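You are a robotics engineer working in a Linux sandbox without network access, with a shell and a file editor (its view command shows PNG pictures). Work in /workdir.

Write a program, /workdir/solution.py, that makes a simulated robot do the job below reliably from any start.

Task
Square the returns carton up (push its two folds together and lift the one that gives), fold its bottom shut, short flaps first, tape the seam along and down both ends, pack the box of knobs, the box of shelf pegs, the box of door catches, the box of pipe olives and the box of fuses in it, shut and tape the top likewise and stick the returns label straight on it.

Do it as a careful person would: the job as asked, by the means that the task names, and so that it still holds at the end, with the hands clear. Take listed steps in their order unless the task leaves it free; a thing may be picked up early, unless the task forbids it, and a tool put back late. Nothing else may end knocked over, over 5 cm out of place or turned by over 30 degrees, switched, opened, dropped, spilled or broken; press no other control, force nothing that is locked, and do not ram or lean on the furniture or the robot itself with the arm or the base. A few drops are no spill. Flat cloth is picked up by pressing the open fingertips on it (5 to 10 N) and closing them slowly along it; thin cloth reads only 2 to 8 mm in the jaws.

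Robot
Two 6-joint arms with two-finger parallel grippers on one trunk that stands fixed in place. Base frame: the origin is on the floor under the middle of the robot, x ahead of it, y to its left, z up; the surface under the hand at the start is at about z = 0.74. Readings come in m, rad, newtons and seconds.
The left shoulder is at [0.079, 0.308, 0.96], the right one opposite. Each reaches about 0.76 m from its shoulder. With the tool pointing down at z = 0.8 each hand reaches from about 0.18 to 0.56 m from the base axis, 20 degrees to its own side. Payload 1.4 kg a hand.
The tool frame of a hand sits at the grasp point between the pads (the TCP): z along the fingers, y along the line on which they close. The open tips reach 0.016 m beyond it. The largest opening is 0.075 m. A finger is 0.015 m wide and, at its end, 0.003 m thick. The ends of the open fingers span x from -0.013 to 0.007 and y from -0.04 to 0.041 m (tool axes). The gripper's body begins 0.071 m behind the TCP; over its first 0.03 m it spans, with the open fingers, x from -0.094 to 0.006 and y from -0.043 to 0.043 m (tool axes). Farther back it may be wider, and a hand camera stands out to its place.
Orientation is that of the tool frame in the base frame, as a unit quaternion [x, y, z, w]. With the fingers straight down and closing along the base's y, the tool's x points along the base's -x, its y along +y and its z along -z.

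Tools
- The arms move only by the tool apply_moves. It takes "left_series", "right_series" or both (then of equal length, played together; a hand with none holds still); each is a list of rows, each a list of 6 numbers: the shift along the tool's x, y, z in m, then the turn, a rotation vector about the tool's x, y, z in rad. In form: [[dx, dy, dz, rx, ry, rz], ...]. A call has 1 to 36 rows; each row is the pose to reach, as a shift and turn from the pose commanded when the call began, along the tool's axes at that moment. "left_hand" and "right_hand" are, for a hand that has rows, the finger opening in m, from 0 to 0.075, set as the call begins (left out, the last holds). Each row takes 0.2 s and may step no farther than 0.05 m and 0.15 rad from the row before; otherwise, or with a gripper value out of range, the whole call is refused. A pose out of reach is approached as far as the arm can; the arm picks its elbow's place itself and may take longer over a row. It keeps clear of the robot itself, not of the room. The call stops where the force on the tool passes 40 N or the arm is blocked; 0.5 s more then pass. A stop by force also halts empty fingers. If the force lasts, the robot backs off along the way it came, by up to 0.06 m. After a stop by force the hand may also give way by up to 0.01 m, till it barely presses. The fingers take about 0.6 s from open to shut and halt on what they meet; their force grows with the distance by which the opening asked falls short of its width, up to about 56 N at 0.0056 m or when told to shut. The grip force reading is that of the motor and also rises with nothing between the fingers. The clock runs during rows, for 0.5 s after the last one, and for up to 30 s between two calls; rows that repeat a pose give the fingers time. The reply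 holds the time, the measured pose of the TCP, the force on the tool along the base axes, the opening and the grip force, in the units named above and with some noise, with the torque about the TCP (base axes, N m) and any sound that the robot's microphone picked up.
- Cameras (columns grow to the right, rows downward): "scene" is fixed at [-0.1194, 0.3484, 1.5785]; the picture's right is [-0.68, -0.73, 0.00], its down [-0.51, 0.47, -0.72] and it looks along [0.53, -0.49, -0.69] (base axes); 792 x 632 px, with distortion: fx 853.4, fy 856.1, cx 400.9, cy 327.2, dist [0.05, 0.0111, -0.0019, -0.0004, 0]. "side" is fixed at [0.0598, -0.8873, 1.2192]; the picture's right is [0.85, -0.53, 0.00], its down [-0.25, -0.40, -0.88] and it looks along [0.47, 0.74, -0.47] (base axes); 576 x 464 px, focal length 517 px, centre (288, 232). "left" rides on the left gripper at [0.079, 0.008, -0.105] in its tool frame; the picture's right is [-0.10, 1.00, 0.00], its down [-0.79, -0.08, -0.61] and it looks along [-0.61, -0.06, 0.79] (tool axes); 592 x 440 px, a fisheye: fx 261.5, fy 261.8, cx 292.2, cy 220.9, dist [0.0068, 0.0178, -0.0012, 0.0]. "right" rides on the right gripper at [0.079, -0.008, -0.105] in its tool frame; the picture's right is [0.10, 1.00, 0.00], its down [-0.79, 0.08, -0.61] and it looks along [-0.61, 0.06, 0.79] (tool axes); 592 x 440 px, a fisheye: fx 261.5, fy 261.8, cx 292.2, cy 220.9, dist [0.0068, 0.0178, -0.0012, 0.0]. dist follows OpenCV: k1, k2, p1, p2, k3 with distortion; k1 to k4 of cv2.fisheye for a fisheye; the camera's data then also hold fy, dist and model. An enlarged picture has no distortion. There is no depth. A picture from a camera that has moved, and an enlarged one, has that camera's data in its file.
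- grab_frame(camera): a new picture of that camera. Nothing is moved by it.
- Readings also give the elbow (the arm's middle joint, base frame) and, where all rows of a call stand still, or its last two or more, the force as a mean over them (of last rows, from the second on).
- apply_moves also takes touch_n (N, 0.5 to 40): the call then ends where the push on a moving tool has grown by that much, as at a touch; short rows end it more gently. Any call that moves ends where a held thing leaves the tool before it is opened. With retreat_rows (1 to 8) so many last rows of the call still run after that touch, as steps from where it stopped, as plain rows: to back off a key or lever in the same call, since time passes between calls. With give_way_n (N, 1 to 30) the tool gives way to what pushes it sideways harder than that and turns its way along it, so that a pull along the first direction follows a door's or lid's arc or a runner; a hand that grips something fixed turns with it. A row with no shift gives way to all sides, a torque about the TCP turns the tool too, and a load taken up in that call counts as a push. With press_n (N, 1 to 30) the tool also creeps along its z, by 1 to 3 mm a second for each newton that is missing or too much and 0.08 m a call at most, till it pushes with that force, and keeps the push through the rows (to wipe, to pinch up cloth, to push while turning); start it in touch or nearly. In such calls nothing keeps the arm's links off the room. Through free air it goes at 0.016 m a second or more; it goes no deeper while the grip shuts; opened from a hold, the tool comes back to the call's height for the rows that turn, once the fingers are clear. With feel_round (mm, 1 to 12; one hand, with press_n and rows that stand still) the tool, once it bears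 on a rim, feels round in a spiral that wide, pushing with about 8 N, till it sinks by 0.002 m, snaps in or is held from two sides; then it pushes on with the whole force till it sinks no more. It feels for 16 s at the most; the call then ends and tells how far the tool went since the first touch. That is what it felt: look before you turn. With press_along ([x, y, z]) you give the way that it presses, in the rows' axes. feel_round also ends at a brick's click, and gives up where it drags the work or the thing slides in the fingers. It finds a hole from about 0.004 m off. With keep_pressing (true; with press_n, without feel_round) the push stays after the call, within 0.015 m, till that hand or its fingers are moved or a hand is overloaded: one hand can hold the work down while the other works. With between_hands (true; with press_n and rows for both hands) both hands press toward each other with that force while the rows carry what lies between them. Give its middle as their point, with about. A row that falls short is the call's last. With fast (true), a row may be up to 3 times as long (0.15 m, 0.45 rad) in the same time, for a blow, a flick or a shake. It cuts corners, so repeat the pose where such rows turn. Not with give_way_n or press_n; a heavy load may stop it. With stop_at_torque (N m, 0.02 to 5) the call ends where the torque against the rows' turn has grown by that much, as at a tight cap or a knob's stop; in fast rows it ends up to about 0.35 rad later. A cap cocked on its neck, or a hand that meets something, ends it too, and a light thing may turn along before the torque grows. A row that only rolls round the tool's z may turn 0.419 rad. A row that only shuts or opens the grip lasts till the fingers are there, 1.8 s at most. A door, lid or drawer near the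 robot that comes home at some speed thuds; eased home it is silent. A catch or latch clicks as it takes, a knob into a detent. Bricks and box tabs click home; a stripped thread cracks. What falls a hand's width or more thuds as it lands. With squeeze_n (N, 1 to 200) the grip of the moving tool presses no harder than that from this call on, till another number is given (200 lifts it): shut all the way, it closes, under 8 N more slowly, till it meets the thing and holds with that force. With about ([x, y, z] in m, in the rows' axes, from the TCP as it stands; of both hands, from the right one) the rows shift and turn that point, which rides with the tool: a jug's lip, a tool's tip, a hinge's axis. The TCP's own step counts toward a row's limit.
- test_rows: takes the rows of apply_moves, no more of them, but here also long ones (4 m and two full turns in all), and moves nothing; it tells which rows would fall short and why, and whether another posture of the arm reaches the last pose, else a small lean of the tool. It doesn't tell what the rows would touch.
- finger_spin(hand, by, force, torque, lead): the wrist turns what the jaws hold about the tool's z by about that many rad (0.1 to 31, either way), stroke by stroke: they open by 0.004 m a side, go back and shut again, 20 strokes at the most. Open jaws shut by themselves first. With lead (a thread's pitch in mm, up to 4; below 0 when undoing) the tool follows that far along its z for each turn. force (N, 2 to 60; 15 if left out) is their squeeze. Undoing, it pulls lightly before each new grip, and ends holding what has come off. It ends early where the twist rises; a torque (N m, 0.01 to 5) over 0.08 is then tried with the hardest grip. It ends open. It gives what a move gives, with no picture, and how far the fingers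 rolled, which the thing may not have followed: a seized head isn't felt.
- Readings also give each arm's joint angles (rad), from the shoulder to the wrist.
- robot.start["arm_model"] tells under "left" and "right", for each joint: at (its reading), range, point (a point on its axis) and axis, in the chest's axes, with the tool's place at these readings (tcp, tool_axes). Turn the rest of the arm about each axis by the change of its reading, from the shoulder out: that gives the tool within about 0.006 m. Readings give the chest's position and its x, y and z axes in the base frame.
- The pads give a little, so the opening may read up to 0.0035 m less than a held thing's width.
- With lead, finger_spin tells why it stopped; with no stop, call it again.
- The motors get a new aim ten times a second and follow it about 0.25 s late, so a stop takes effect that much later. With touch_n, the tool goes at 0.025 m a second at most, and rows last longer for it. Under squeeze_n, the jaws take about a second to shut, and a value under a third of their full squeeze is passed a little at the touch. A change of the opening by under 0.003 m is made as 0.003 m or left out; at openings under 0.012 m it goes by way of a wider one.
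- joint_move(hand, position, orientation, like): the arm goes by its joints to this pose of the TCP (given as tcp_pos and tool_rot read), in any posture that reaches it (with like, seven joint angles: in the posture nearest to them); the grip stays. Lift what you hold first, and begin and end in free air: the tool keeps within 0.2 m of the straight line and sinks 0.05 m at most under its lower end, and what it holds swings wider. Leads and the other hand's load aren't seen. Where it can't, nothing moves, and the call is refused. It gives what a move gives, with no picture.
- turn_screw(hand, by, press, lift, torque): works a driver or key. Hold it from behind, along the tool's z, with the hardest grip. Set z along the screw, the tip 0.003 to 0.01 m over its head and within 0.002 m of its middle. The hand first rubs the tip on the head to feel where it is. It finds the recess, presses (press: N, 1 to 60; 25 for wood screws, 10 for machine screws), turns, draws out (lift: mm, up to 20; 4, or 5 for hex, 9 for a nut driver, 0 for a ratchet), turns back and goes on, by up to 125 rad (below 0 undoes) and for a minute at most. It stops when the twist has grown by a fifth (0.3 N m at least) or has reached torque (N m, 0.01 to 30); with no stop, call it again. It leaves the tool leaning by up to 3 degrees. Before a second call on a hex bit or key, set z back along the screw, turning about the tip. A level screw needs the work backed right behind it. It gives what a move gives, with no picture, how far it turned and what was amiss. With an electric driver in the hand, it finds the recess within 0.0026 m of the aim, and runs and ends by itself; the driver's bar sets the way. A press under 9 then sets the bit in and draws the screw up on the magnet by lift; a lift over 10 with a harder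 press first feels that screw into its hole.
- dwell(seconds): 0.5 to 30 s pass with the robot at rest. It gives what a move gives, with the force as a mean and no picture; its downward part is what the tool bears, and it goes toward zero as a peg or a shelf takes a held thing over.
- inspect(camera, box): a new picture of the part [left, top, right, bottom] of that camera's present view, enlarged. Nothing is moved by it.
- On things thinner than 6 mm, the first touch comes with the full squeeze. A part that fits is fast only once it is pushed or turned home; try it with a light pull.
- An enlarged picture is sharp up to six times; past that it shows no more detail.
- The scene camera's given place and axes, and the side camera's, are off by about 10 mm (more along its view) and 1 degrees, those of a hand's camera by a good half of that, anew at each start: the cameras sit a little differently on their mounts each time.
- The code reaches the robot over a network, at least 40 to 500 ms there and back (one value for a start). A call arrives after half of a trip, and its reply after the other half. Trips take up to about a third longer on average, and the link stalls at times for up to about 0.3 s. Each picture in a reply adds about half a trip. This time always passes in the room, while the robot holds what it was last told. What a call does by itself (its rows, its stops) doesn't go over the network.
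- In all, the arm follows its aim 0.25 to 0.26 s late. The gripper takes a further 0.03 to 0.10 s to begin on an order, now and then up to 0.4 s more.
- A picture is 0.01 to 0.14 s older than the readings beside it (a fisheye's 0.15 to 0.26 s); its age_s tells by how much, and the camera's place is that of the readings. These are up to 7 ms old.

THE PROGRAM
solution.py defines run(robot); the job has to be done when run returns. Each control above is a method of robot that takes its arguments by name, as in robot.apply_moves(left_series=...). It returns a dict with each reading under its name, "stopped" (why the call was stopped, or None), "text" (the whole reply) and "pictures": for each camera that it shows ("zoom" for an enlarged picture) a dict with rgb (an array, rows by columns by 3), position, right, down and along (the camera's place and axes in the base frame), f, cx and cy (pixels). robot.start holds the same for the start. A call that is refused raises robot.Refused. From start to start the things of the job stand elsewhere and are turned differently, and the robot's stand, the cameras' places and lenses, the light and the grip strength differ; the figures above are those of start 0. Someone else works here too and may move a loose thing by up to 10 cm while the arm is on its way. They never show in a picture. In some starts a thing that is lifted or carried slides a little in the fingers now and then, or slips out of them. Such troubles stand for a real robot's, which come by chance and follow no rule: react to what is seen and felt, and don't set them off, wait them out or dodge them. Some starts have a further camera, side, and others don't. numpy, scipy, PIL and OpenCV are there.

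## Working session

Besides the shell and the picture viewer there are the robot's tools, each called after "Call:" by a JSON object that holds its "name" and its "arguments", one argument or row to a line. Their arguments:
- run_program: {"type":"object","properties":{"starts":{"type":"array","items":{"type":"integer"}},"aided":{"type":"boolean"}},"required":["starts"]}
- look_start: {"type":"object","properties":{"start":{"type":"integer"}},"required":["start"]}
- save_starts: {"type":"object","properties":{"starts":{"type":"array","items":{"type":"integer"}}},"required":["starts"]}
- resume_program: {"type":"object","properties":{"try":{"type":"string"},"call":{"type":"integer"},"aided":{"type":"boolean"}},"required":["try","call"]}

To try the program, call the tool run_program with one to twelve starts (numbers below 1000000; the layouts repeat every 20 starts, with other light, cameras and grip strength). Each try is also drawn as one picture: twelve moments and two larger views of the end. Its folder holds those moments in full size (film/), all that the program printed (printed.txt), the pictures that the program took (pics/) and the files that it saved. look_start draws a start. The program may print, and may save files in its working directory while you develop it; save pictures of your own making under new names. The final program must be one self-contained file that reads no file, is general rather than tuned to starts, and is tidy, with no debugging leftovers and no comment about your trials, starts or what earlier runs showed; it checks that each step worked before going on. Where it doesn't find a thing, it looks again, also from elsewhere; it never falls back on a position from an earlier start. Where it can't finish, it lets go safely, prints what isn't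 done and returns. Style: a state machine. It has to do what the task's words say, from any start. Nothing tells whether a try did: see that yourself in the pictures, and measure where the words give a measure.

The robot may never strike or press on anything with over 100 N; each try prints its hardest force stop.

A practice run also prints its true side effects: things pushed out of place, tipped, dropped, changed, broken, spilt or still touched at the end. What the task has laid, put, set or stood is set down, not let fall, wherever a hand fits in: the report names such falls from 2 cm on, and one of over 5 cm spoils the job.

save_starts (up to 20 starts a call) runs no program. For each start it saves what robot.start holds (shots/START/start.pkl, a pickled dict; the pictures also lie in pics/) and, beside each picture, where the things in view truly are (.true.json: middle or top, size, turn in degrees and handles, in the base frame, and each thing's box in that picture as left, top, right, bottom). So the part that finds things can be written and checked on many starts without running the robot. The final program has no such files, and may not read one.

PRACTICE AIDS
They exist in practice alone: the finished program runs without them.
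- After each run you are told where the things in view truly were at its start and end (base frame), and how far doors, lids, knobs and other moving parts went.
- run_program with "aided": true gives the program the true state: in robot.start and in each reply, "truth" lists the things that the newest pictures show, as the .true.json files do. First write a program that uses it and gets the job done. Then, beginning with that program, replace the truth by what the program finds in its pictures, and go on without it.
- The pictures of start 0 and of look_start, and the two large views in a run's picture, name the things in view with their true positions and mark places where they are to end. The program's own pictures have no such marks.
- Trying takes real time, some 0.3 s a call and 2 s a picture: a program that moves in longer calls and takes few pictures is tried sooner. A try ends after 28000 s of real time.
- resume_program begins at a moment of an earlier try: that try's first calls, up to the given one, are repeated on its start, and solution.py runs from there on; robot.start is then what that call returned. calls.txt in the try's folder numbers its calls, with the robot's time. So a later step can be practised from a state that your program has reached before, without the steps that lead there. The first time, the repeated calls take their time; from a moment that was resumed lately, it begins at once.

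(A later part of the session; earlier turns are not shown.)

View /workdir/tmp/t0.png

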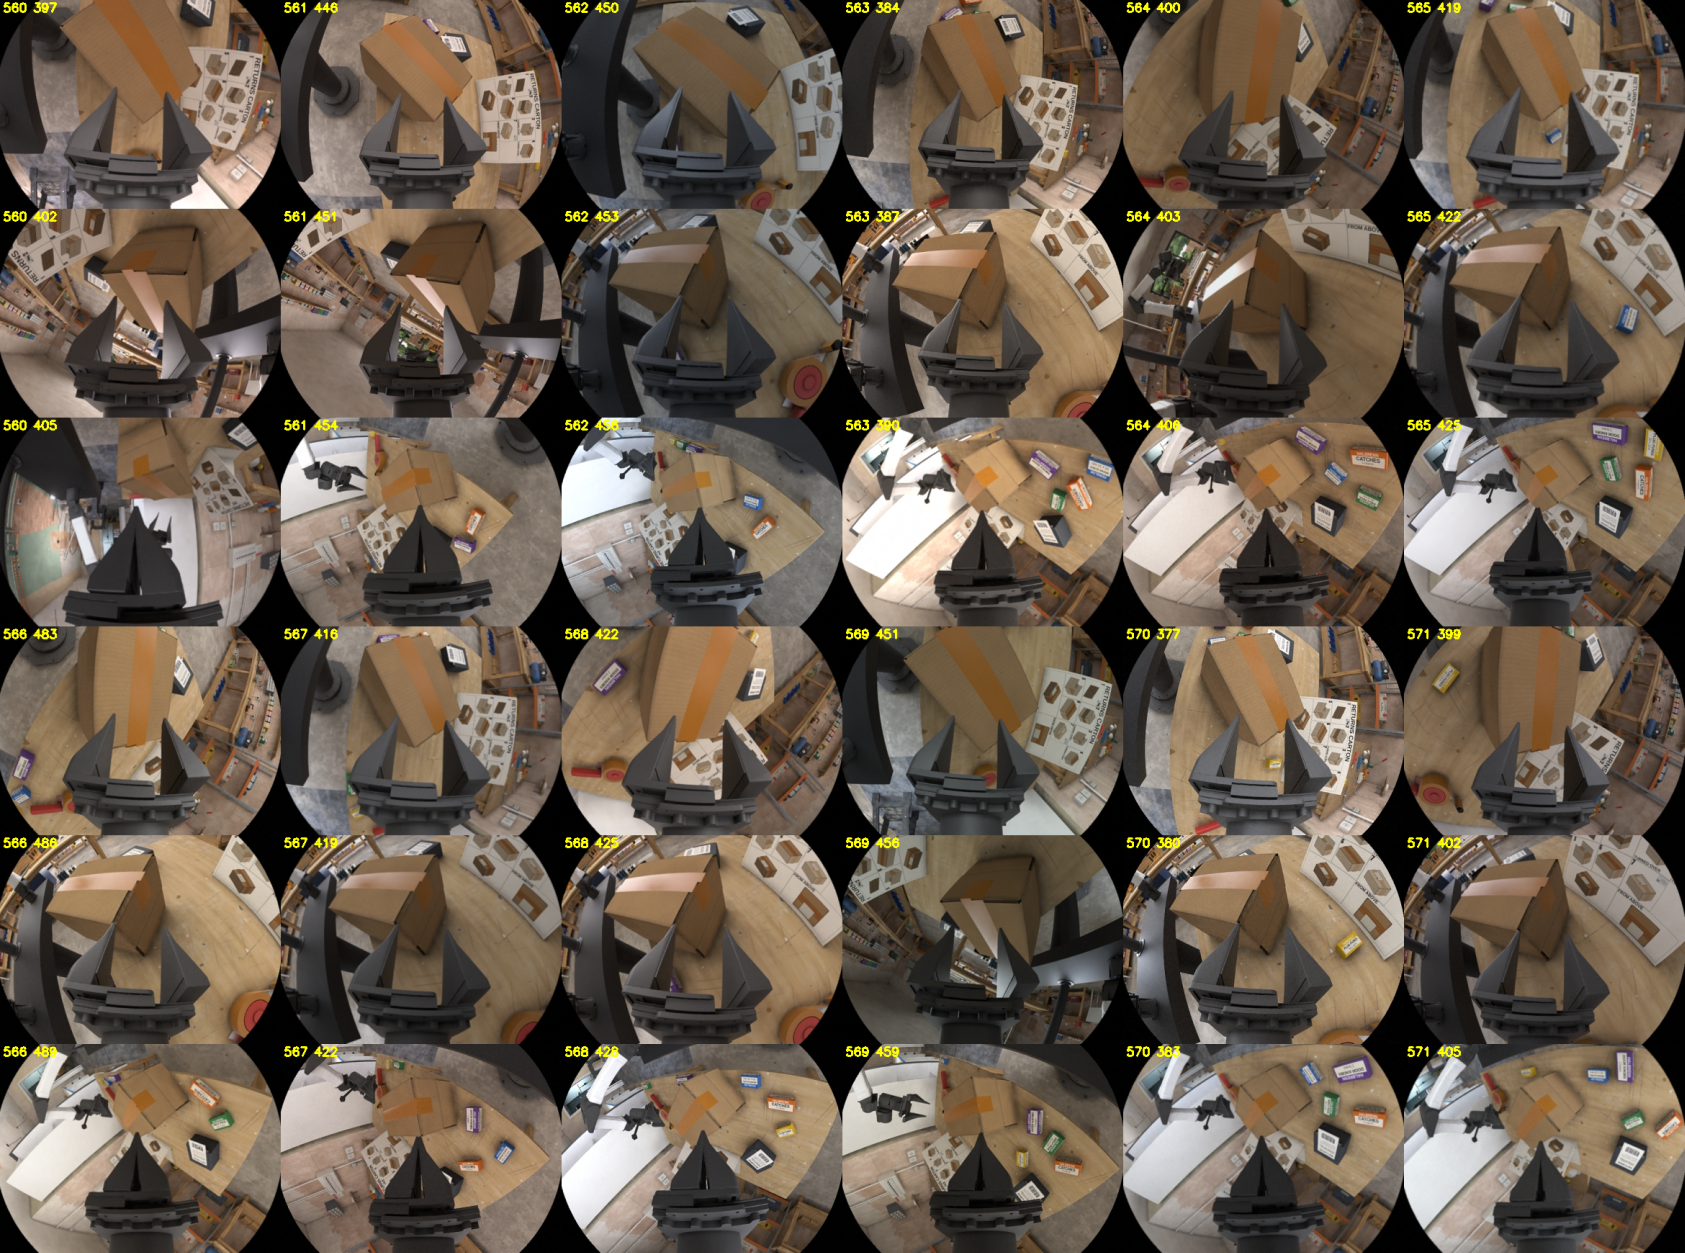

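View /workdir/tmp/t1.png

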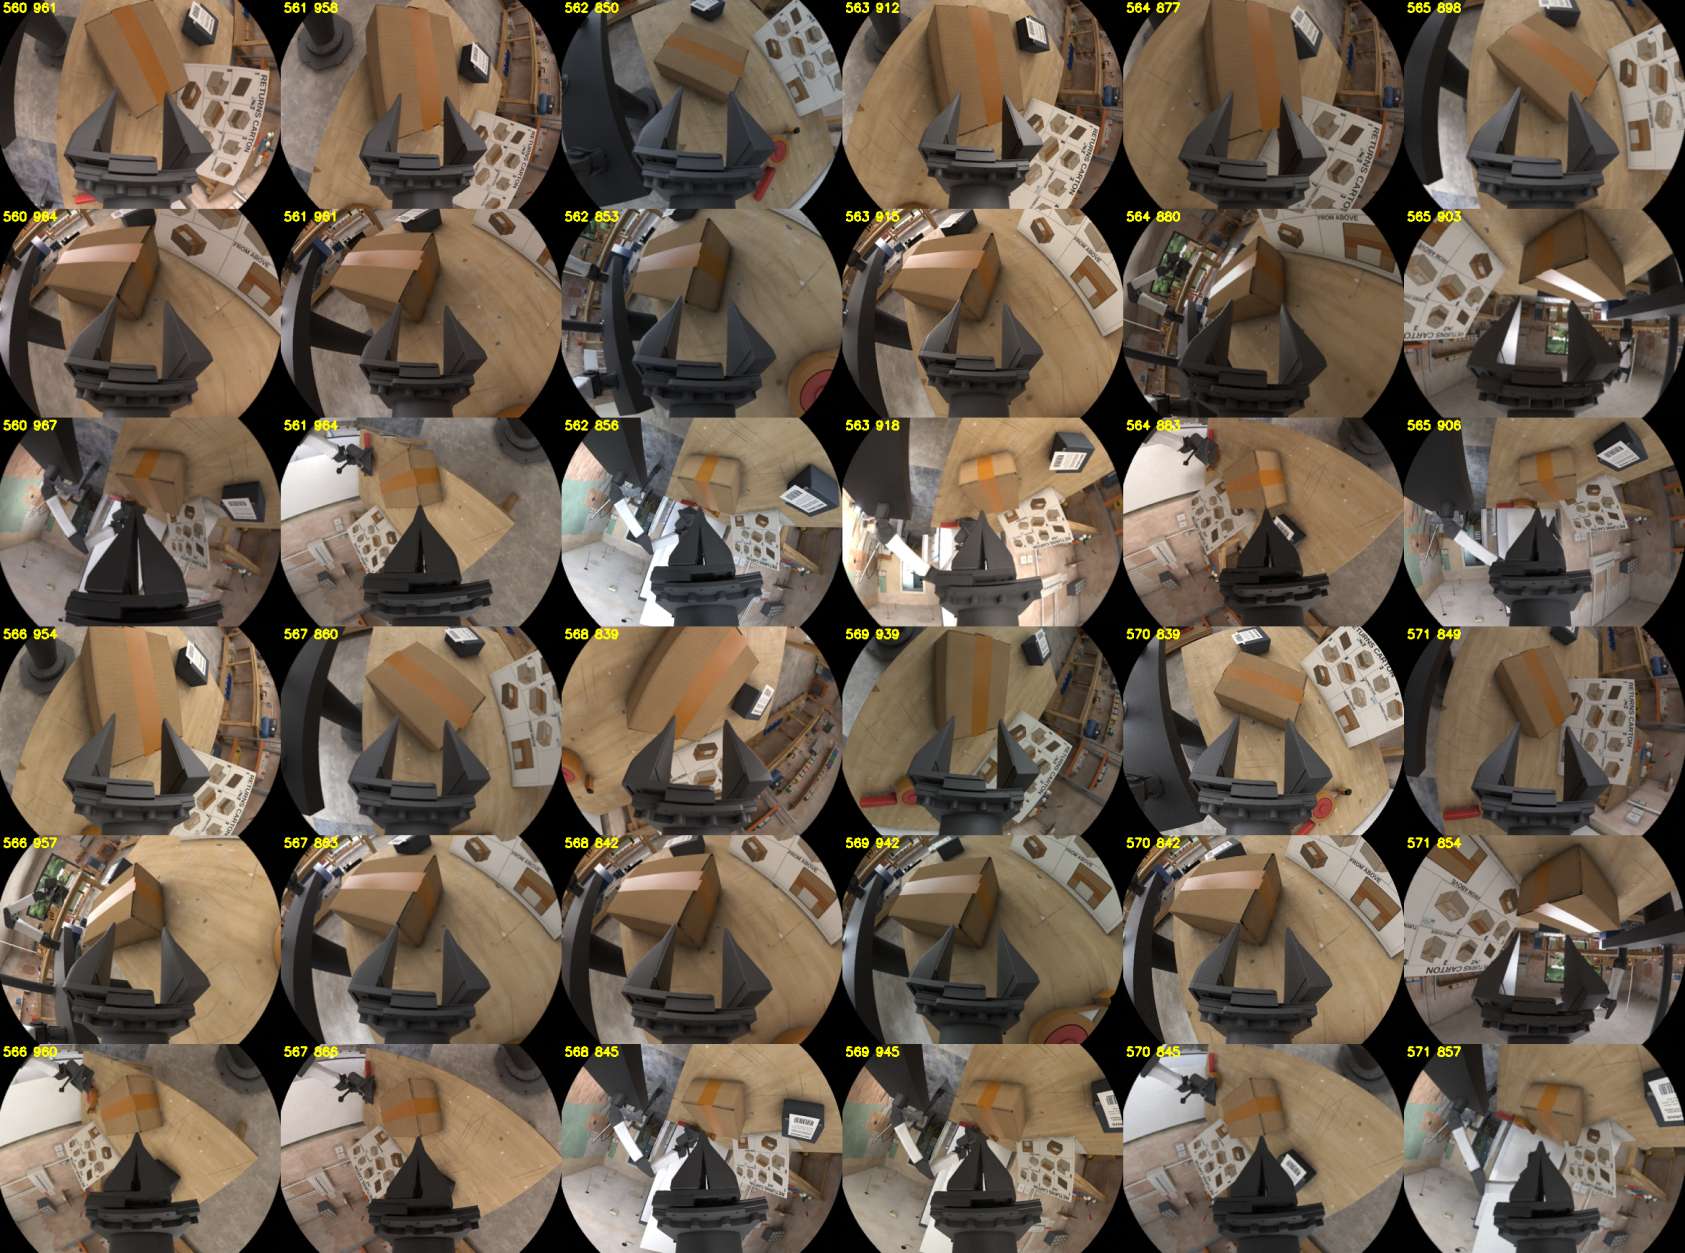

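Call:
{"name": "run_program", "arguments": {
  "starts": [572,573,574,575,576,577,578,579,586,589,592,597]
}}

```text
start 572: the program ran to its end; ended at 1431 s after 1067 calls; force stops 0; side effects: none; picture: runs/097_start572/film.png
truly, at the start (base frame, m): returns carton middle [0.483, -0.29, 0.742], turned -94.0 degrees; box of knobs middle [0.518, -0.107, 0.758], turned 167.0 degrees; returns carton inside top [0.438, -0.287, 0.828], turned -94.0 degrees; box of shelf pegs middle [0.391, 0.078, 0.755], turned 121.0 degrees; box of door catches middle [0.533, -0.006, 0.757], turned -25.0 degrees; box of pipe olives middle [0.422, -0.017, 0.756], turned -57.0 degrees; box of fuses middle [0.711, -0.164, 0.754], turned -100.0 degrees; returns label middle [0.658, 0.033, 0.815], turned -68.0 degrees; returns carton left bottom flap middle [0.395, -0.249, 0.749], turned to 0.0 degrees (shut 90.0, open 0.0); returns carton front bottom flap middle [0.389, -0.284, 0.742], turned to 0.0 degrees (shut 90.0, open 0.0); returns carton left wall middle [0.485, -0.255, 0.749], turned to 2.0 degrees (shut 90.0, open 0.0); returns carton back bottom flap middle [0.378, -0.453, 0.752], turned to 0.0 degrees (shut 90.0, open 0.0); returns carton left top flap middle [0.575, -0.261, 0.749], turned to 0.0 degrees (shut 90.0, open 0.0); returns carton right bottom flap middle [0.379, -0.489, 0.745], turned to -0.0 degrees (shut 90.0, open 0.0); returns carton back wall middle [0.472, -0.459, 0.752], turned to 178.0 degrees (shut 90.0, open 0.0); returns carton front top flap middle [0.576, -0.296, 0.742], turned to 0.0 degrees (shut 90.0, open 0.0)
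truly, at the end (base frame, m): returns carton middle [0.535, -0.1, 0.792], turned -49.0 degrees; box of knobs middle [0.51, -0.121, 0.765], turned -50.0 degrees; returns carton inside top [0.469, -0.157, 0.748], turned -49.0 degrees; box of shelf pegs middle [0.47, -0.16, 0.758], turned 130.0 degrees; box of door catches middle [0.428, -0.195, 0.764], turned -50.0 degrees; box of pipe olives middle [0.504, -0.131, 0.799], turned -49.0 degrees; box of fuses middle [0.433, -0.188, 0.795], turned 130.0 degrees; returns label middle [0.511, -0.126, 0.845], turned -142.0 degrees; returns carton back top flap middle [0.439, -0.189, 0.843], turned to 90.2 degrees (shut 90.0, open 0.0); returns carton right top flap middle [0.521, -0.219, 0.839], turned to 90.1 degrees (shut 90.0, open 0.0); returns carton front top flap middle [0.502, -0.129, 0.843], turned to 90.3 degrees (shut 90.0, open 0.0); returns carton left top flap middle [0.42, -0.098, 0.839], turned to 90.5 degrees (shut 90.0, open 0.0); returns carton left wall middle [0.391, -0.067, 0.792], turned to 88.3 degrees (shut 90.0, open 0.0); returns carton back wall middle [0.407, -0.217, 0.792], turned to 91.7 degrees (shut 90.0, open 0.0); returns carton right wall middle [0.55, -0.251, 0.792], turned to 88.3 degrees (shut 90.0, open 0.0); returns carton back bottom flap middle [0.439, -0.189, 0.742], turned to 90.0 degrees (shut 90.0, open 0.0)
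truly, parts that move: returns carton left bottom flap turns from 90 (shut) to 0 (open) degrees: 0 at the start, 0 to 152.3 on the way, 89.7 at the end; returns carton front bottom flap turns from 90 (shut) to 0 (open) degrees: 0 at the start, -5.7 to 90.3 on the way, 90 at the end; returns carton left wall turns from 90 (shut) to 0 (open) degrees: 2 at the start, 2 to 135 on the way, 88.3 at the end; returns carton back bottom flap turns from 90 (shut) to 0 (open) degrees: 0 at the start, -5.6 to 90.3 on the way, 90 at the end; returns carton left top flap turns from 90 (shut) to 0 (open) degrees: 0 at the start, 0 to 151.5 on the way, 90.5 at the end; returns carton right bottom flap turns from 90 (shut) to 0 (open) degrees: -0 at the start, -1.4 to 149.9 on the way, 89.7 at the end; returns carton back wall turns from 90 (shut) to 0 (open) degrees: 178 at the start, 45 to 178 on the way, 91.7 at the end; returns carton front top flap turns from 90 (shut) to 0 (open) degrees: 0 at the start, -1 to 90.3 on the way, 90.3 at the end
The carton is packed, taped and labelled.

start 573: the program ran to its end; ended at 1181 s after 1048 calls; force stops 0; side effects: none; picture: runs/097_start573/film.png
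truly, at the start (base frame, m): returns carton middle [0.362, -0.171, 0.742], turned -79.0 degrees; box of knobs middle [0.525, 0.057, 0.758], turned -89.0 degrees; returns carton inside top [0.318, -0.18, 0.828], turned -79.0 degrees; box of shelf pegs middle [0.335, 0.051, 0.755], turned 55.0 degrees; box of door catches middle [0.417, 0.268, 0.757], turned 106.0 degrees; box of pipe olives middle [0.443, 0.054, 0.756], turned -95.0 degrees; box of fuses middle [0.616, 0.065, 0.754], turned -147.0 degrees; returns label middle [0.536, 0.209, 0.815], turned -112.0 degrees; returns carton left wall middle [0.355, -0.136, 0.749], turned to 2.0 degrees (shut 90.0, open 0.0); returns carton left bottom flap middle [0.267, -0.154, 0.749], turned to 0.0 degrees (shut 90.0, open 0.0); returns carton front bottom flap middle [0.27, -0.189, 0.742], turned to 0.0 degrees (shut 90.0, open 0.0); returns carton left top flap middle [0.443, -0.118, 0.749], turned to 0.0 degrees (shut 90.0, open 0.0); returns carton front top flap middle [0.454, -0.152, 0.742], turned to 0.0 degrees (shut 90.0, open 0.0); returns carton back wall middle [0.396, -0.337, 0.752], turned to 178.0 degrees (shut 90.0, open 0.0); returns carton back bottom flap middle [0.304, -0.356, 0.752], turned to 0.0 degrees (shut 90.0, open 0.0); returns carton back top flap middle [0.488, -0.319, 0.752], turned to 0.0 degrees (shut 90.0, open 0.0)
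truly, at the end (base frame, m): returns carton middle [0.546, -0.098, 0.792], turned -49.0 degrees; returns label middle [0.514, -0.123, 0.845], turned -139.0 degrees; returns carton back top flap middle [0.449, -0.186, 0.843], turned to 90.2 degrees (shut 90.0, open 0.0); returns carton right top flap middle [0.531, -0.216, 0.839], turned to 90.0 degrees (shut 90.0, open 0.0); returns carton front top flap middle [0.513, -0.126, 0.843], turned to 90.3 degrees (shut 90.0, open 0.0); returns carton left top flap middle [0.43, -0.096, 0.839], turned to 90.0 degrees (shut 90.0, open 0.0); returns carton back wall middle [0.416, -0.214, 0.792], turned to 91.4 degrees (shut 90.0, open 0.0); returns carton left wall middle [0.401, -0.064, 0.792], turned to 88.6 degrees (shut 90.0, open 0.0); returns carton right wall middle [0.56, -0.248, 0.792], turned to 88.6 degrees (shut 90.0, open 0.0); returns carton back bottom flap middle [0.449, -0.186, 0.742], turned to 90.0 degrees (shut 90.0, open 0.0); carton leaflet middle [0.728, -0.243, 0.873], turned -89.0 degrees; label feeder middle [0.56, 0.199, 0.777], turned -112.0 degrees; red tape gun middle [0.528, -0.604, 0.769], turned -8.0 degrees
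truly, parts that move: returns carton left wall turns from 90 (shut) to 0 (open) degrees: 2 at the start, 2 to 135 on the way, 88.6 at the end; returns carton left bottom flap turns from 90 (shut) to 0 (open) degrees: 0 at the start, -0.2 to 144.5 on the way, 89.7 at the end; returns carton front bottom flap turns from 90 (shut) to 0 (open) degrees: 0 at the start, -6.5 to 90.3 on the way, 90 at the end; returns carton left top flap turns from 90 (shut) to 0 (open) degrees: 0 at the start, 0 to 144.2 on the way, 90 at the end; returns carton front top flap turns from 90 (shut) to 0 (open) degrees: 0 at the start, -1.5 to 90.3 on the way, 90.3 at the end; returns carton back wall turns from 90 (shut) to 0 (open) degrees: 178 at the start, 45 to 178 on the way, 91.4 at the end; returns carton back bottom flap turns from 90 (shut) to 0 (open) degrees: 0 at the start, -6.7 to 90.3 on the way, 90 at the end; returns carton back top flap turns from 90 (shut) to 0 (open) degrees: 0 at the start, -1.8 to 90.3 on the way, 90.2 at the end
While trying to tape the top: stopped in row 4 (right hand): the arm was blocked.
While backing off: stopped in row 1 (right hand): the arm was blocked.
While backing off: stopped in row 6 (right hand): the arm was blocked.
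While trying to tape the top: stopped in row 6 (right hand): the arm was blocked.
While backing off: stopped in row 3 (right hand): the arm was blocked.
The carton is packed, taped and labelled.

start 574: the program ran to its end; ended at 1624 s after 1036 calls; force stops 0; side effects: none; picture: runs/097_start574/film.png
truly, at the start (base frame, m): returns carton middle [0.525, -0.245, 0.742], turned -90.0 degrees; box of knobs middle [0.392, -0.064, 0.758], turned 102.0 degrees; returns carton inside top [0.48, -0.245, 0.828], turned -90.0 degrees; box of shelf pegs middle [0.48, 0.031, 0.755], turned -96.0 degrees; box of door catches middle [0.405, 0.15, 0.757], turned -128.0 degrees; box of pipe olives middle [0.543, 0.146, 0.756], turned -153.0 degrees; box of fuses middle [0.723, -0.115, 0.754], turned 86.0 degrees; returns label middle [0.63, 0.055, 0.815], turned -90.0 degrees; returns carton left bottom flap middle [0.435, -0.21, 0.749], turned to 0.0 degrees (shut 90.0, open 0.0); returns carton front bottom flap middle [0.431, -0.245, 0.742], turned to 0.0 degrees (shut 90.0, open 0.0); returns carton back bottom flap middle [0.431, -0.415, 0.752], turned to 0.0 degrees (shut 90.0, open 0.0); returns carton left wall middle [0.525, -0.21, 0.749], turned to 2.0 degrees (shut 90.0, open 0.0); returns carton right bottom flap middle [0.435, -0.45, 0.745], turned to -0.0 degrees (shut 90.0, open 0.0); returns carton back wall middle [0.525, -0.415, 0.752], turned to 178.0 degrees (shut 90.0, open 0.0); returns carton left top flap middle [0.615, -0.21, 0.749], turned to 0.0 degrees (shut 90.0, open 0.0); returns carton right wall middle [0.525, -0.45, 0.745], turned to 2.0 degrees (shut 90.0, open 0.0)
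truly, at the end (base frame, m): returns carton middle [0.546, -0.102, 0.792], turned -52.0 degrees; box of knobs middle [0.519, -0.127, 0.765], turned -51.0 degrees; returns carton inside top [0.478, -0.156, 0.748], turned -52.0 degrees; box of shelf pegs middle [0.478, -0.16, 0.76], turned -52.0 degrees; box of door catches middle [0.434, -0.193, 0.764], turned 128.0 degrees; box of pipe olives middle [0.514, -0.133, 0.799], turned 129.0 degrees; box of fuses middle [0.444, -0.187, 0.795], turned 129.0 degrees; returns label middle [0.516, -0.131, 0.845], turned -143.0 degrees; returns carton back top flap middle [0.447, -0.187, 0.843], turned to 90.3 degrees (shut 90.0, open 0.0); returns carton right top flap middle [0.527, -0.22, 0.837], turned to 93.5 degrees (shut 90.0, open 0.0); returns carton front top flap middle [0.512, -0.129, 0.843], turned to 90.3 degrees (shut 90.0, open 0.0); returns carton left top flap middle [0.431, -0.096, 0.839], turned to 90.2 degrees (shut 90.0, open 0.0); returns carton back wall middle [0.413, -0.214, 0.792], turned to 91.6 degrees (shut 90.0, open 0.0); returns carton right wall middle [0.555, -0.253, 0.792], turned to 88.4 degrees (shut 90.0, open 0.0); returns carton left wall middle [0.403, -0.063, 0.792], turned to 88.4 degrees (shut 90.0, open 0.0); returns carton back bottom flap middle [0.447, -0.187, 0.742], turned to 90.0 degrees (shut 90.0, open 0.0)
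truly, parts that move: returns carton left bottom flap turns from 90 (shut) to 0 (open) degrees: 0 at the start, 0 to 142.1 on the way, 89.7 at the end; returns carton front bottom flap turns from 90 (shut) to 0 (open) degrees: 0 at the start, -4.4 to 90.3 on the way, 90 at the end; returns carton back bottom flap turns from 90 (shut) to 0 (open) degrees: 0 at the start, -3.6 to 90.3 on the way, 90 at the end; returns carton left wall turns from 90 (shut) to 0 (open) degrees: 2 at the start, 2 to 135 on the way, 88.4 at the end; returns carton right bottom flap turns from 90 (shut) to 0 (open) degrees: -0 at the start, -1.1 to 145.3 on the way, 89.7 at the end; returns carton back wall turns from 90 (shut) to 0 (open) degrees: 178 at the start, 45 to 178 on the way, 91.6 at the end; returns carton left top flap turns from 90 (shut) to 0 (open) degrees: 0 at the start, 0 to 146.5 on the way, 90.2 at the end; returns carton right wall turns from 90 (shut) to 0 (open) degrees: 2 at the start, 2 to 135 on the way, 88.4 at the end
While trying to make room for the carton: the fuses isn't where it was thought to be.
The carton is packed, taped and labelled.

start 575: the program ran to its end; ended at 930 s after 828 calls; force stops 0; side effects: none; picture: runs/097_start575/film.png
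truly, at the start (base frame, m): returns carton middle [0.379, -0.229, 0.742], turned -85.0 degrees; box of knobs middle [0.343, -0.007, 0.758], turned 2.0 degrees; returns carton inside top [0.334, -0.233, 0.828], turned -85.0 degrees; box of shelf pegs middle [0.32, 0.079, 0.755], turned 111.0 degrees; box of door catches middle [0.38, 0.232, 0.757], turned -67.0 degrees; box of pipe olives middle [0.452, 0.06, 0.756], turned 81.0 degrees; box of fuses middle [0.468, -0.03, 0.754], turned 16.0 degrees; returns label middle [0.546, 0.141, 0.815], turned -88.0 degrees; returns carton left wall middle [0.375, -0.194, 0.749], turned to 2.0 degrees (shut 90.0, open 0.0); returns carton front bottom flap middle [0.285, -0.238, 0.742], turned to 0.0 degrees (shut 90.0, open 0.0); returns carton left bottom flap middle [0.286, -0.202, 0.749], turned to 0.0 degrees (shut 90.0, open 0.0); returns carton back wall middle [0.395, -0.398, 0.752], turned to 178.0 degrees (shut 90.0, open 0.0); returns carton back bottom flap middle [0.301, -0.407, 0.752], turned to 0.0 degrees (shut 90.0, open 0.0); returns carton front top flap middle [0.472, -0.22, 0.742], turned to 0.0 degrees (shut 90.0, open 0.0); returns carton left top flap middle [0.465, -0.185, 0.749], turned to 0.0 degrees (shut 90.0, open 0.0); returns carton right wall middle [0.398, -0.433, 0.745], turned to 2.0 degrees (shut 90.0, open 0.0)
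truly, at the end (base frame, m): returns carton middle [0.534, -0.1, 0.792], turned -49.0 degrees; box of knobs middle [0.509, -0.125, 0.765], turned -49.0 degrees; returns carton inside top [0.468, -0.157, 0.748], turned -49.0 degrees; box of shelf pegs middle [0.466, -0.157, 0.76], turned -49.0 degrees; box of door catches middle [0.427, -0.196, 0.764], turned -49.0 degrees; box of pipe olives middle [0.502, -0.131, 0.799], turned -47.0 degrees; box of fuses middle [0.433, -0.19, 0.795], turned -49.0 degrees; returns label middle [0.431, -0.188, 0.845], turned -139.0 degrees; returns carton back top flap middle [0.436, -0.187, 0.843], turned to 90.2 degrees (shut 90.0, open 0.0); returns carton right top flap middle [0.52, -0.217, 0.839], turned to 90.0 degrees (shut 90.0, open 0.0); returns carton front top flap middle [0.501, -0.129, 0.843], turned to 90.2 degrees (shut 90.0, open 0.0); returns carton left top flap middle [0.417, -0.098, 0.839], turned to 90.0 degrees (shut 90.0, open 0.0); returns carton back wall middle [0.404, -0.215, 0.792], turned to 90.5 degrees (shut 90.0, open 0.0); returns carton right wall middle [0.548, -0.25, 0.792], turned to 89.5 degrees (shut 90.0, open 0.0); returns carton back bottom flap middle [0.436, -0.187, 0.742], turned to 90.0 degrees (shut 90.0, open 0.0); returns carton left wall middle [0.389, -0.066, 0.792], turned to 89.5 degrees (shut 90.0, open 0.0)
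truly, parts that move: returns carton left wall turns from 90 (shut) to 0 (open) degrees: 2 at the start, 2 to 135 on the way, 89.5 at the end; returns carton front bottom flap turns from 90 (shut) to 0 (open) degrees: 0 at the start, -8 to 90.3 on the way, 90 at the end; returns carton left bottom flap turns from 90 (shut) to 0 (open) degrees: 0 at the start, -0.4 to 142.3 on the way, 89.7 at the end; returns carton back wall turns from 90 (shut) to 0 (open) degrees: 178 at the start, 45 to 178 on the way, 90.5 at the end; returns carton back bottom flap turns from 90 (shut) to 0 (open) degrees: 0 at the start, -3.6 to 90.3 on the way, 90 at the end; returns carton front top flap turns from 90 (shut) to 0 (open) degrees: 0 at the start, -0.9 to 90.3 on the way, 90.2 at the end; returns carton left top flap turns from 90 (shut) to 0 (open) degrees: 0 at the start, 0 to 143.4 on the way, 90 at the end; returns carton right wall turns from 90 (shut) to 0 (open) degrees: 2 at the start, 2 to 135 on the way, 89.5 at the end
The carton is packed, taped and labelled.

start 576: the program ran to its end; ended at 1416 s after 892 calls; force stops 0; side effects: none; picture: runs/097_start576/film.png
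truly, at the start (base frame, m): returns carton middle [0.515, -0.216, 0.742], turned -103.0 degrees; box of knobs middle [0.422, 0.018, 0.758], turned -36.0 degrees; returns carton inside top [0.472, -0.206, 0.828], turned -103.0 degrees; box of shelf pegs middle [0.294, 0.18, 0.755], turned 54.0 degrees; box of door catches middle [0.384, 0.164, 0.757], turned 68.0 degrees; box of pipe olives middle [0.327, 0.005, 0.756], turned 114.0 degrees; box of fuses middle [0.588, -0.029, 0.754], turned -154.0 degrees; returns label middle [0.578, 0.118, 0.815], turned -76.0 degrees; returns carton front bottom flap middle [0.424, -0.195, 0.742], turned to 0.0 degrees (shut 90.0, open 0.0); returns carton left bottom flap middle [0.436, -0.161, 0.749], turned to 0.0 degrees (shut 90.0, open 0.0); returns carton back bottom flap middle [0.386, -0.36, 0.752], turned to 0.0 degrees (shut 90.0, open 0.0); returns carton right bottom flap middle [0.381, -0.395, 0.745], turned to -0.0 degrees (shut 90.0, open 0.0); returns carton left wall middle [0.523, -0.182, 0.749], turned to 2.0 degrees (shut 90.0, open 0.0); returns carton back wall middle [0.477, -0.381, 0.752], turned to 178.0 degrees (shut 90.0, open 0.0); returns carton right wall middle [0.469, -0.416, 0.745], turned to 2.0 degrees (shut 90.0, open 0.0); returns carton front top flap middle [0.607, -0.237, 0.742], turned to 0.0 degrees (shut 90.0, open 0.0)
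truly, at the end (base frame, m): returns carton middle [0.53, -0.096, 0.792], turned -51.0 degrees; box of knobs middle [0.504, -0.117, 0.765], turned 130.0 degrees; returns carton inside top [0.463, -0.15, 0.748], turned -51.0 degrees; box of door catches middle [0.417, -0.187, 0.764], turned -51.0 degrees; box of pipe olives middle [0.499, -0.127, 0.799], turned 130.0 degrees; box of fuses middle [0.426, -0.181, 0.795], turned -51.0 degrees; returns label middle [0.501, -0.121, 0.845], turned -142.0 degrees; returns carton back top flap middle [0.431, -0.18, 0.843], turned to 90.2 degrees (shut 90.0, open 0.0); returns carton right top flap middle [0.512, -0.213, 0.839], turned to 90.0 degrees (shut 90.0, open 0.0); returns carton front top flap middle [0.497, -0.123, 0.843], turned to 90.3 degrees (shut 90.0, open 0.0); returns carton left top flap middle [0.415, -0.089, 0.839], turned to 90.0 degrees (shut 90.0, open 0.0); returns carton back wall middle [0.397, -0.207, 0.792], turned to 91.2 degrees (shut 90.0, open 0.0); returns carton right wall middle [0.54, -0.246, 0.792], turned to 88.8 degrees (shut 90.0, open 0.0); returns carton back bottom flap middle [0.431, -0.18, 0.742], turned to 90.0 degrees (shut 90.0, open 0.0); returns carton left wall middle [0.388, -0.056, 0.792], turned to 88.8 degrees (shut 90.0, open 0.0); returns carton right bottom flap middle [0.512, -0.213, 0.745], turned to 89.7 degrees (shut 90.0, open 0.0)
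truly, parts that move: returns carton front bottom flap turns from 90 (shut) to 0 (open) degrees: 0 at the start, -4.8 to 90.3 on the way, 90 at the end; returns carton left bottom flap turns from 90 (shut) to 0 (open) degrees: 0 at the start, 0 to 141 on the way, 89.7 at the end; returns carton back bottom flap turns from 90 (shut) to 0 (open) degrees: 0 at the start, -4.9 to 90.3 on the way, 90 at the end; returns carton right bottom flap turns from 90 (shut) to 0 (open) degrees: -0 at the start, -0.5 to 155 on the way, 89.7 at the end; returns carton left wall turns from 90 (shut) to 0 (open) degrees: 2 at the start, 2 to 135 on the way, 88.8 at the end; returns carton back wall turns from 90 (shut) to 0 (open) degrees: 178 at the start, 45 to 178 on the way, 91.2 at the end; returns carton right wall turns from 90 (shut) to 0 (open) degrees: 2 at the start, 2 to 135 on the way, 88.8 at the end; returns carton front top flap turns from 90 (shut) to 0 (open) degrees: 0 at the start, -0.5 to 90.3 on the way, 90.3 at the end
While trying to pack the boxes: the right hand doesn't get down round the shelf pegs.
The carton is packed, taped and labelled.

start 577: the program ran to its end; ended at 1095 s after 963 calls; force stops 0; side effects: none; picture: runs/097_start577/film.png
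truly, at the start (base frame, m): box of knobs middle [0.358, -0.005, 0.758], turned 20.0 degrees; returns carton inside top [0.405, -0.193, 0.828], turned -112.0 degrees; box of shelf pegs middle [0.379, 0.255, 0.755], turned 99.0 degrees; box of door catches middle [0.392, 0.149, 0.757], turned 47.0 degrees; box of pipe olives middle [0.539, 0.011, 0.756], turned -6.0 degrees; box of fuses middle [0.666, 0.023, 0.754], turned -21.0 degrees; returns label middle [0.53, 0.148, 0.815], turned -66.0 degrees; returns carton front bottom flap middle [0.36, -0.175, 0.742], turned to 0.0 degrees (shut 90.0, open 0.0); returns carton left bottom flap middle [0.377, -0.144, 0.749], turned to 0.0 degrees (shut 90.0, open 0.0); returns carton back bottom flap middle [0.295, -0.332, 0.752], turned to 0.0 degrees (shut 90.0, open 0.0); returns carton left wall middle [0.46, -0.178, 0.749], turned to 2.0 degrees (shut 90.0, open 0.0); returns carton back wall middle [0.382, -0.367, 0.752], turned to 178.0 degrees (shut 90.0, open 0.0); returns carton right bottom flap middle [0.285, -0.366, 0.745], turned to -0.0 degrees (shut 90.0, open 0.0); returns carton right wall middle [0.368, -0.4, 0.745], turned to 2.0 degrees (shut 90.0, open 0.0); returns carton front top flap middle [0.533, -0.246, 0.742], turned to 0.0 degrees (shut 90.0, open 0.0); returns carton left top flap middle [0.543, -0.212, 0.749], turned to 0.0 degrees (shut 90.0, open 0.0)
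truly, at the end (base frame, m): returns carton middle [0.538, -0.094, 0.792], turned -48.0 degrees; box of knobs middle [0.513, -0.12, 0.765], turned -48.0 degrees; returns carton inside top [0.473, -0.152, 0.748], turned -48.0 degrees; box of shelf pegs middle [0.473, -0.157, 0.758], turned 132.0 degrees; box of door catches middle [0.431, -0.196, 0.764], turned 131.0 degrees; box of pipe olives middle [0.507, -0.126, 0.799], turned 132.0 degrees; box of fuses middle [0.442, -0.188, 0.795], turned 132.0 degrees; returns label middle [0.441, -0.187, 0.845], turned -138.0 degrees; returns carton back top flap middle [0.445, -0.186, 0.843], turned to 90.3 degrees (shut 90.0, open 0.0); returns carton front top flap middle [0.506, -0.123, 0.843], turned to 90.3 degrees (shut 90.0, open 0.0); returns carton left top flap middle [0.424, -0.095, 0.839], turned to 90.0 degrees (shut 90.0, open 0.0); returns carton right top flap middle [0.527, -0.214, 0.836], turned to 93.6 degrees (shut 90.0, open 0.0); returns carton back wall middle [0.413, -0.214, 0.792], turned to 92.0 degrees (shut 90.0, open 0.0); returns carton left wall middle [0.394, -0.064, 0.792], turned to 88.0 degrees (shut 90.0, open 0.0); returns carton right wall middle [0.557, -0.245, 0.792], turned to 88.0 degrees (shut 90.0, open 0.0); returns carton back bottom flap middle [0.445, -0.186, 0.742], turned to 90.0 degrees (shut 90.0, open 0.0)
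truly, parts that move: returns carton front bottom flap turns from 90 (shut) to 0 (open) degrees: 0 at the start, -5.6 to 90.3 on the way, 90 at the end; returns carton left bottom flap turns from 90 (shut) to 0 (open) degrees: 0 at the start, 0 to 144 on the way, 89.7 at the end; returns carton back bottom flap turns from 90 (shut) to 0 (open) degrees: 0 at the start, -3.7 to 90.4 on the way, 90 at the end; returns carton left wall turns from 90 (shut) to 0 (open) degrees: 2 at the start, 2 to 135 on the way, 88 at the end; returns carton back wall turns from 90 (shut) to 0 (open) degrees: 178 at the start, 45 to 178 on the way, 92 at the end; returns carton right bottom flap turns from 90 (shut) to 0 (open) degrees: -0 at the start, -1 to 160.5 on the way, 89.7 at the end; returns carton right wall turns from 90 (shut) to 0 (open) degrees: 2 at the start, 2 to 135 on the way, 88 at the end; returns carton front top flap turns from 90 (shut) to 0 (open) degrees: 0 at the start, -1.4 to 90.3 on the way, 90.3 at the end
The carton is packed, taped and labelled.

start 578: the program ran to its end; ended at 1252 s after 1032 calls; force stops 0; side effects: none; picture: runs/097_start578/film.png
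truly, at the start (base frame, m): box of knobs middle [0.425, 0.224, 0.758], turned 18.0 degrees; returns carton inside top [0.48, -0.195, 0.828], turned -90.0 degrees; box of shelf pegs middle [0.53, 0.147, 0.755], turned -121.0 degrees; box of door catches middle [0.398, 0.058, 0.757], turned -54.0 degrees; box of pipe olives middle [0.5, -0.017, 0.756], turned 0.0 degrees; box of fuses middle [0.66, -0.037, 0.754], turned 147.0 degrees; returns label middle [0.63, 0.105, 0.815], turned -90.0 degrees; returns carton front bottom flap middle [0.431, -0.195, 0.742], turned to 0.0 degrees (shut 90.0, open 0.0); returns carton left bottom flap middle [0.435, -0.16, 0.749], turned to 0.0 degrees (shut 90.0, open 0.0); returns carton back bottom flap middle [0.431, -0.365, 0.752], turned to 0.0 degrees (shut 90.0, open 0.0); returns carton left wall middle [0.525, -0.16, 0.749], turned to 2.0 degrees (shut 90.0, open 0.0); returns carton right bottom flap middle [0.435, -0.4, 0.745], turned to -0.0 degrees (shut 90.0, open 0.0); returns carton back wall middle [0.525, -0.365, 0.752], turned to 178.0 degrees (shut 90.0, open 0.0); returns carton right wall middle [0.525, -0.4, 0.745], turned to 2.0 degrees (shut 90.0, open 0.0); returns carton left top flap middle [0.615, -0.16, 0.749], turned to 0.0 degrees (shut 90.0, open 0.0); returns carton front top flap middle [0.619, -0.195, 0.742], turned to 0.0 degrees (shut 90.0, open 0.0)
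truly, at the end (base frame, m): returns carton middle [0.537, -0.096, 0.792], turned -48.0 degrees; returns carton inside top [0.472, -0.154, 0.748], turned -48.0 degrees; box of shelf pegs middle [0.469, -0.157, 0.76], turned 134.0 degrees; box of door catches middle [0.429, -0.191, 0.764], turned 135.0 degrees; box of pipe olives middle [0.506, -0.125, 0.799], turned -45.0 degrees; box of fuses middle [0.435, -0.184, 0.795], turned -44.0 degrees; returns label middle [0.437, -0.184, 0.845], turned -138.0 degrees; returns carton left top flap middle [0.42, -0.096, 0.839], turned to 90.0 degrees (shut 90.0, open 0.0); returns carton back top flap middle [0.44, -0.183, 0.843], turned to 90.3 degrees (shut 90.0, open 0.0); returns carton front top flap middle [0.505, -0.125, 0.843], turned to 90.3 degrees (shut 90.0, open 0.0); returns carton right top flap middle [0.525, -0.213, 0.837], turned to 93.3 degrees (shut 90.0, open 0.0); returns carton left wall middle [0.391, -0.064, 0.792], turned to 89.9 degrees (shut 90.0, open 0.0); returns carton back wall middle [0.407, -0.212, 0.792], turned to 90.1 degrees (shut 90.0, open 0.0); returns carton left bottom flap middle [0.42, -0.096, 0.745], turned to 89.7 degrees (shut 90.0, open 0.0); returns carton back bottom flap middle [0.44, -0.183, 0.742], turned to 90.0 degrees (shut 90.0, open 0.0); returns carton front bottom flap middle [0.505, -0.125, 0.742], turned to 90.0 degrees (shut 90.0, open 0.0)
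truly, parts that move: returns carton front bottom flap turns from 90 (shut) to 0 (open) degrees: 0 at the start, -3.8 to 90.3 on the way, 90 at the end; returns carton left bottom flap turns from 90 (shut) to 0 (open) degrees: 0 at the start, 0 to 150.4 on the way, 89.7 at the end; returns carton back bottom flap turns from 90 (shut) to 0 (open) degrees: 0 at the start, -5 to 90.3 on the way, 90 at the end; returns carton left wall turns from 90 (shut) to 0 (open) degrees: 2 at the start, 2 to 135 on the way, 89.9 at the end; returns carton right bottom flap turns from 90 (shut) to 0 (open) degrees: -0 at the start, -1 to 147.1 on the way, 89.7 at the end; returns carton back wall turns from 90 (shut) to 0 (open) degrees: 178 at the start, 45 to 178 on the way, 90.1 at the end; returns carton right wall turns from 90 (shut) to 0 (open) degrees: 2 at the start, 2 to 135 on the way, 89.9 at the end; returns carton left top flap turns from 90 (shut) to 0 (open) degrees: 0 at the start, -0.9 to 139.3 on the way, 90 at the end
The carton is packed, taped and labelled.

start 579: the program ran to its end; ended at 1161 s after 982 calls; force stops 0; side effects: none; picture: runs/097_start579/film.png
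truly, at the start (base frame, m): returns carton middle [0.519, -0.197, 0.742], turned -108.0 degrees; box of knobs middle [0.544, -0.003, 0.758], turned -155.0 degrees; returns carton inside top [0.477, -0.183, 0.828], turned -108.0 degrees; box of shelf pegs middle [0.347, 0.222, 0.755], turned -9.0 degrees; box of door catches middle [0.342, -0.003, 0.757], turned 87.0 degrees; box of pipe olives middle [0.671, -0.034, 0.756], turned -147.0 degrees; box of fuses middle [0.458, 0.146, 0.754], turned 73.0 degrees; returns label middle [0.61, 0.13, 0.815], turned -66.0 degrees; returns carton front bottom flap middle [0.43, -0.169, 0.742], turned to 0.0 degrees (shut 90.0, open 0.0); returns carton left bottom flap middle [0.444, -0.136, 0.749], turned to 0.0 degrees (shut 90.0, open 0.0); returns carton back bottom flap middle [0.379, -0.331, 0.752], turned to 0.0 degrees (shut 90.0, open 0.0); returns carton right bottom flap middle [0.372, -0.365, 0.745], turned to -0.0 degrees (shut 90.0, open 0.0); returns carton left wall middle [0.53, -0.163, 0.749], turned to 2.0 degrees (shut 90.0, open 0.0); returns carton back wall middle [0.468, -0.359, 0.752], turned to 178.0 degrees (shut 90.0, open 0.0); returns carton right wall middle [0.458, -0.393, 0.745], turned to 2.0 degrees (shut 90.0, open 0.0); returns carton left top flap middle [0.616, -0.19, 0.749], turned to 0.0 degrees (shut 90.0, open 0.0)
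truly, at the end (base frame, m): returns carton middle [0.537, -0.1, 0.792], turned -48.0 degrees; returns label middle [0.505, -0.126, 0.845], turned -140.0 degrees; returns carton back top flap middle [0.44, -0.186, 0.843], turned to 90.3 degrees (shut 90.0, open 0.0); returns carton right top flap middle [0.525, -0.216, 0.836], turned to 93.9 degrees (shut 90.0, open 0.0); returns carton front top flap middle [0.505, -0.128, 0.843], turned to 90.3 degrees (shut 90.0, open 0.0); returns carton left top flap middle [0.42, -0.098, 0.838], turned to 91.0 degrees (shut 90.0, open 0.0); returns carton back wall middle [0.408, -0.215, 0.792], turned to 90.1 degrees (shut 90.0, open 0.0); returns carton left wall middle [0.391, -0.066, 0.792], turned to 89.9 degrees (shut 90.0, open 0.0); returns carton right wall middle [0.553, -0.248, 0.792], turned to 89.9 degrees (shut 90.0, open 0.0); returns carton back bottom flap middle [0.44, -0.186, 0.742], turned to 90.0 degrees (shut 90.0, open 0.0); label feeder middle [0.634, 0.14, 0.777], turned -66.0 degrees; carton leaflet middle [0.831, -0.187, 0.873], turned -88.0 degrees; red tape gun middle [0.559, -0.601, 0.769], turned 36.0 degrees
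truly, parts that move: returns carton front bottom flap turns from 90 (shut) to 0 (open) degrees: 0 at the start, -5.4 to 90.3 on the way, 90 at the end; returns carton left bottom flap turns from 90 (shut) to 0 (open) degrees: 0 at the start, -0.1 to 152.7 on the way, 89.7 at the end; returns carton back bottom flap turns from 90 (shut) to 0 (open) degrees: 0 at the start, -5.4 to 90.3 on the way, 90 at the end; returns carton right bottom flap turns from 90 (shut) to 0 (open) degrees: -0 at the start, -1.1 to 149 on the way, 89.7 at the end; returns carton left wall turns from 90 (shut) to 0 (open) degrees: 2 at the start, 2 to 135 on the way, 89.9 at the end; returns carton back wall turns from 90 (shut) to 0 (open) degrees: 178 at the start, 45 to 178 on the way, 90.1 at the end; returns carton right wall turns from 90 (shut) to 0 (open) degrees: 2 at the start, 2 to 135 on the way, 89.9 at the end; returns carton left top flap turns from 90 (shut) to 0 (open) degrees: 0 at the start, -0.3 to 145.2 on the way, 91 at the end
While trying to tape the top: stopped in row 1 (right hand): the held thing left the tool.
The carton is packed, taped and labelled.

start 586: the program ran to its end; ended at 974 s after 897 calls; force stops 0; side effects: none; picture: runs/097_start586/film.png
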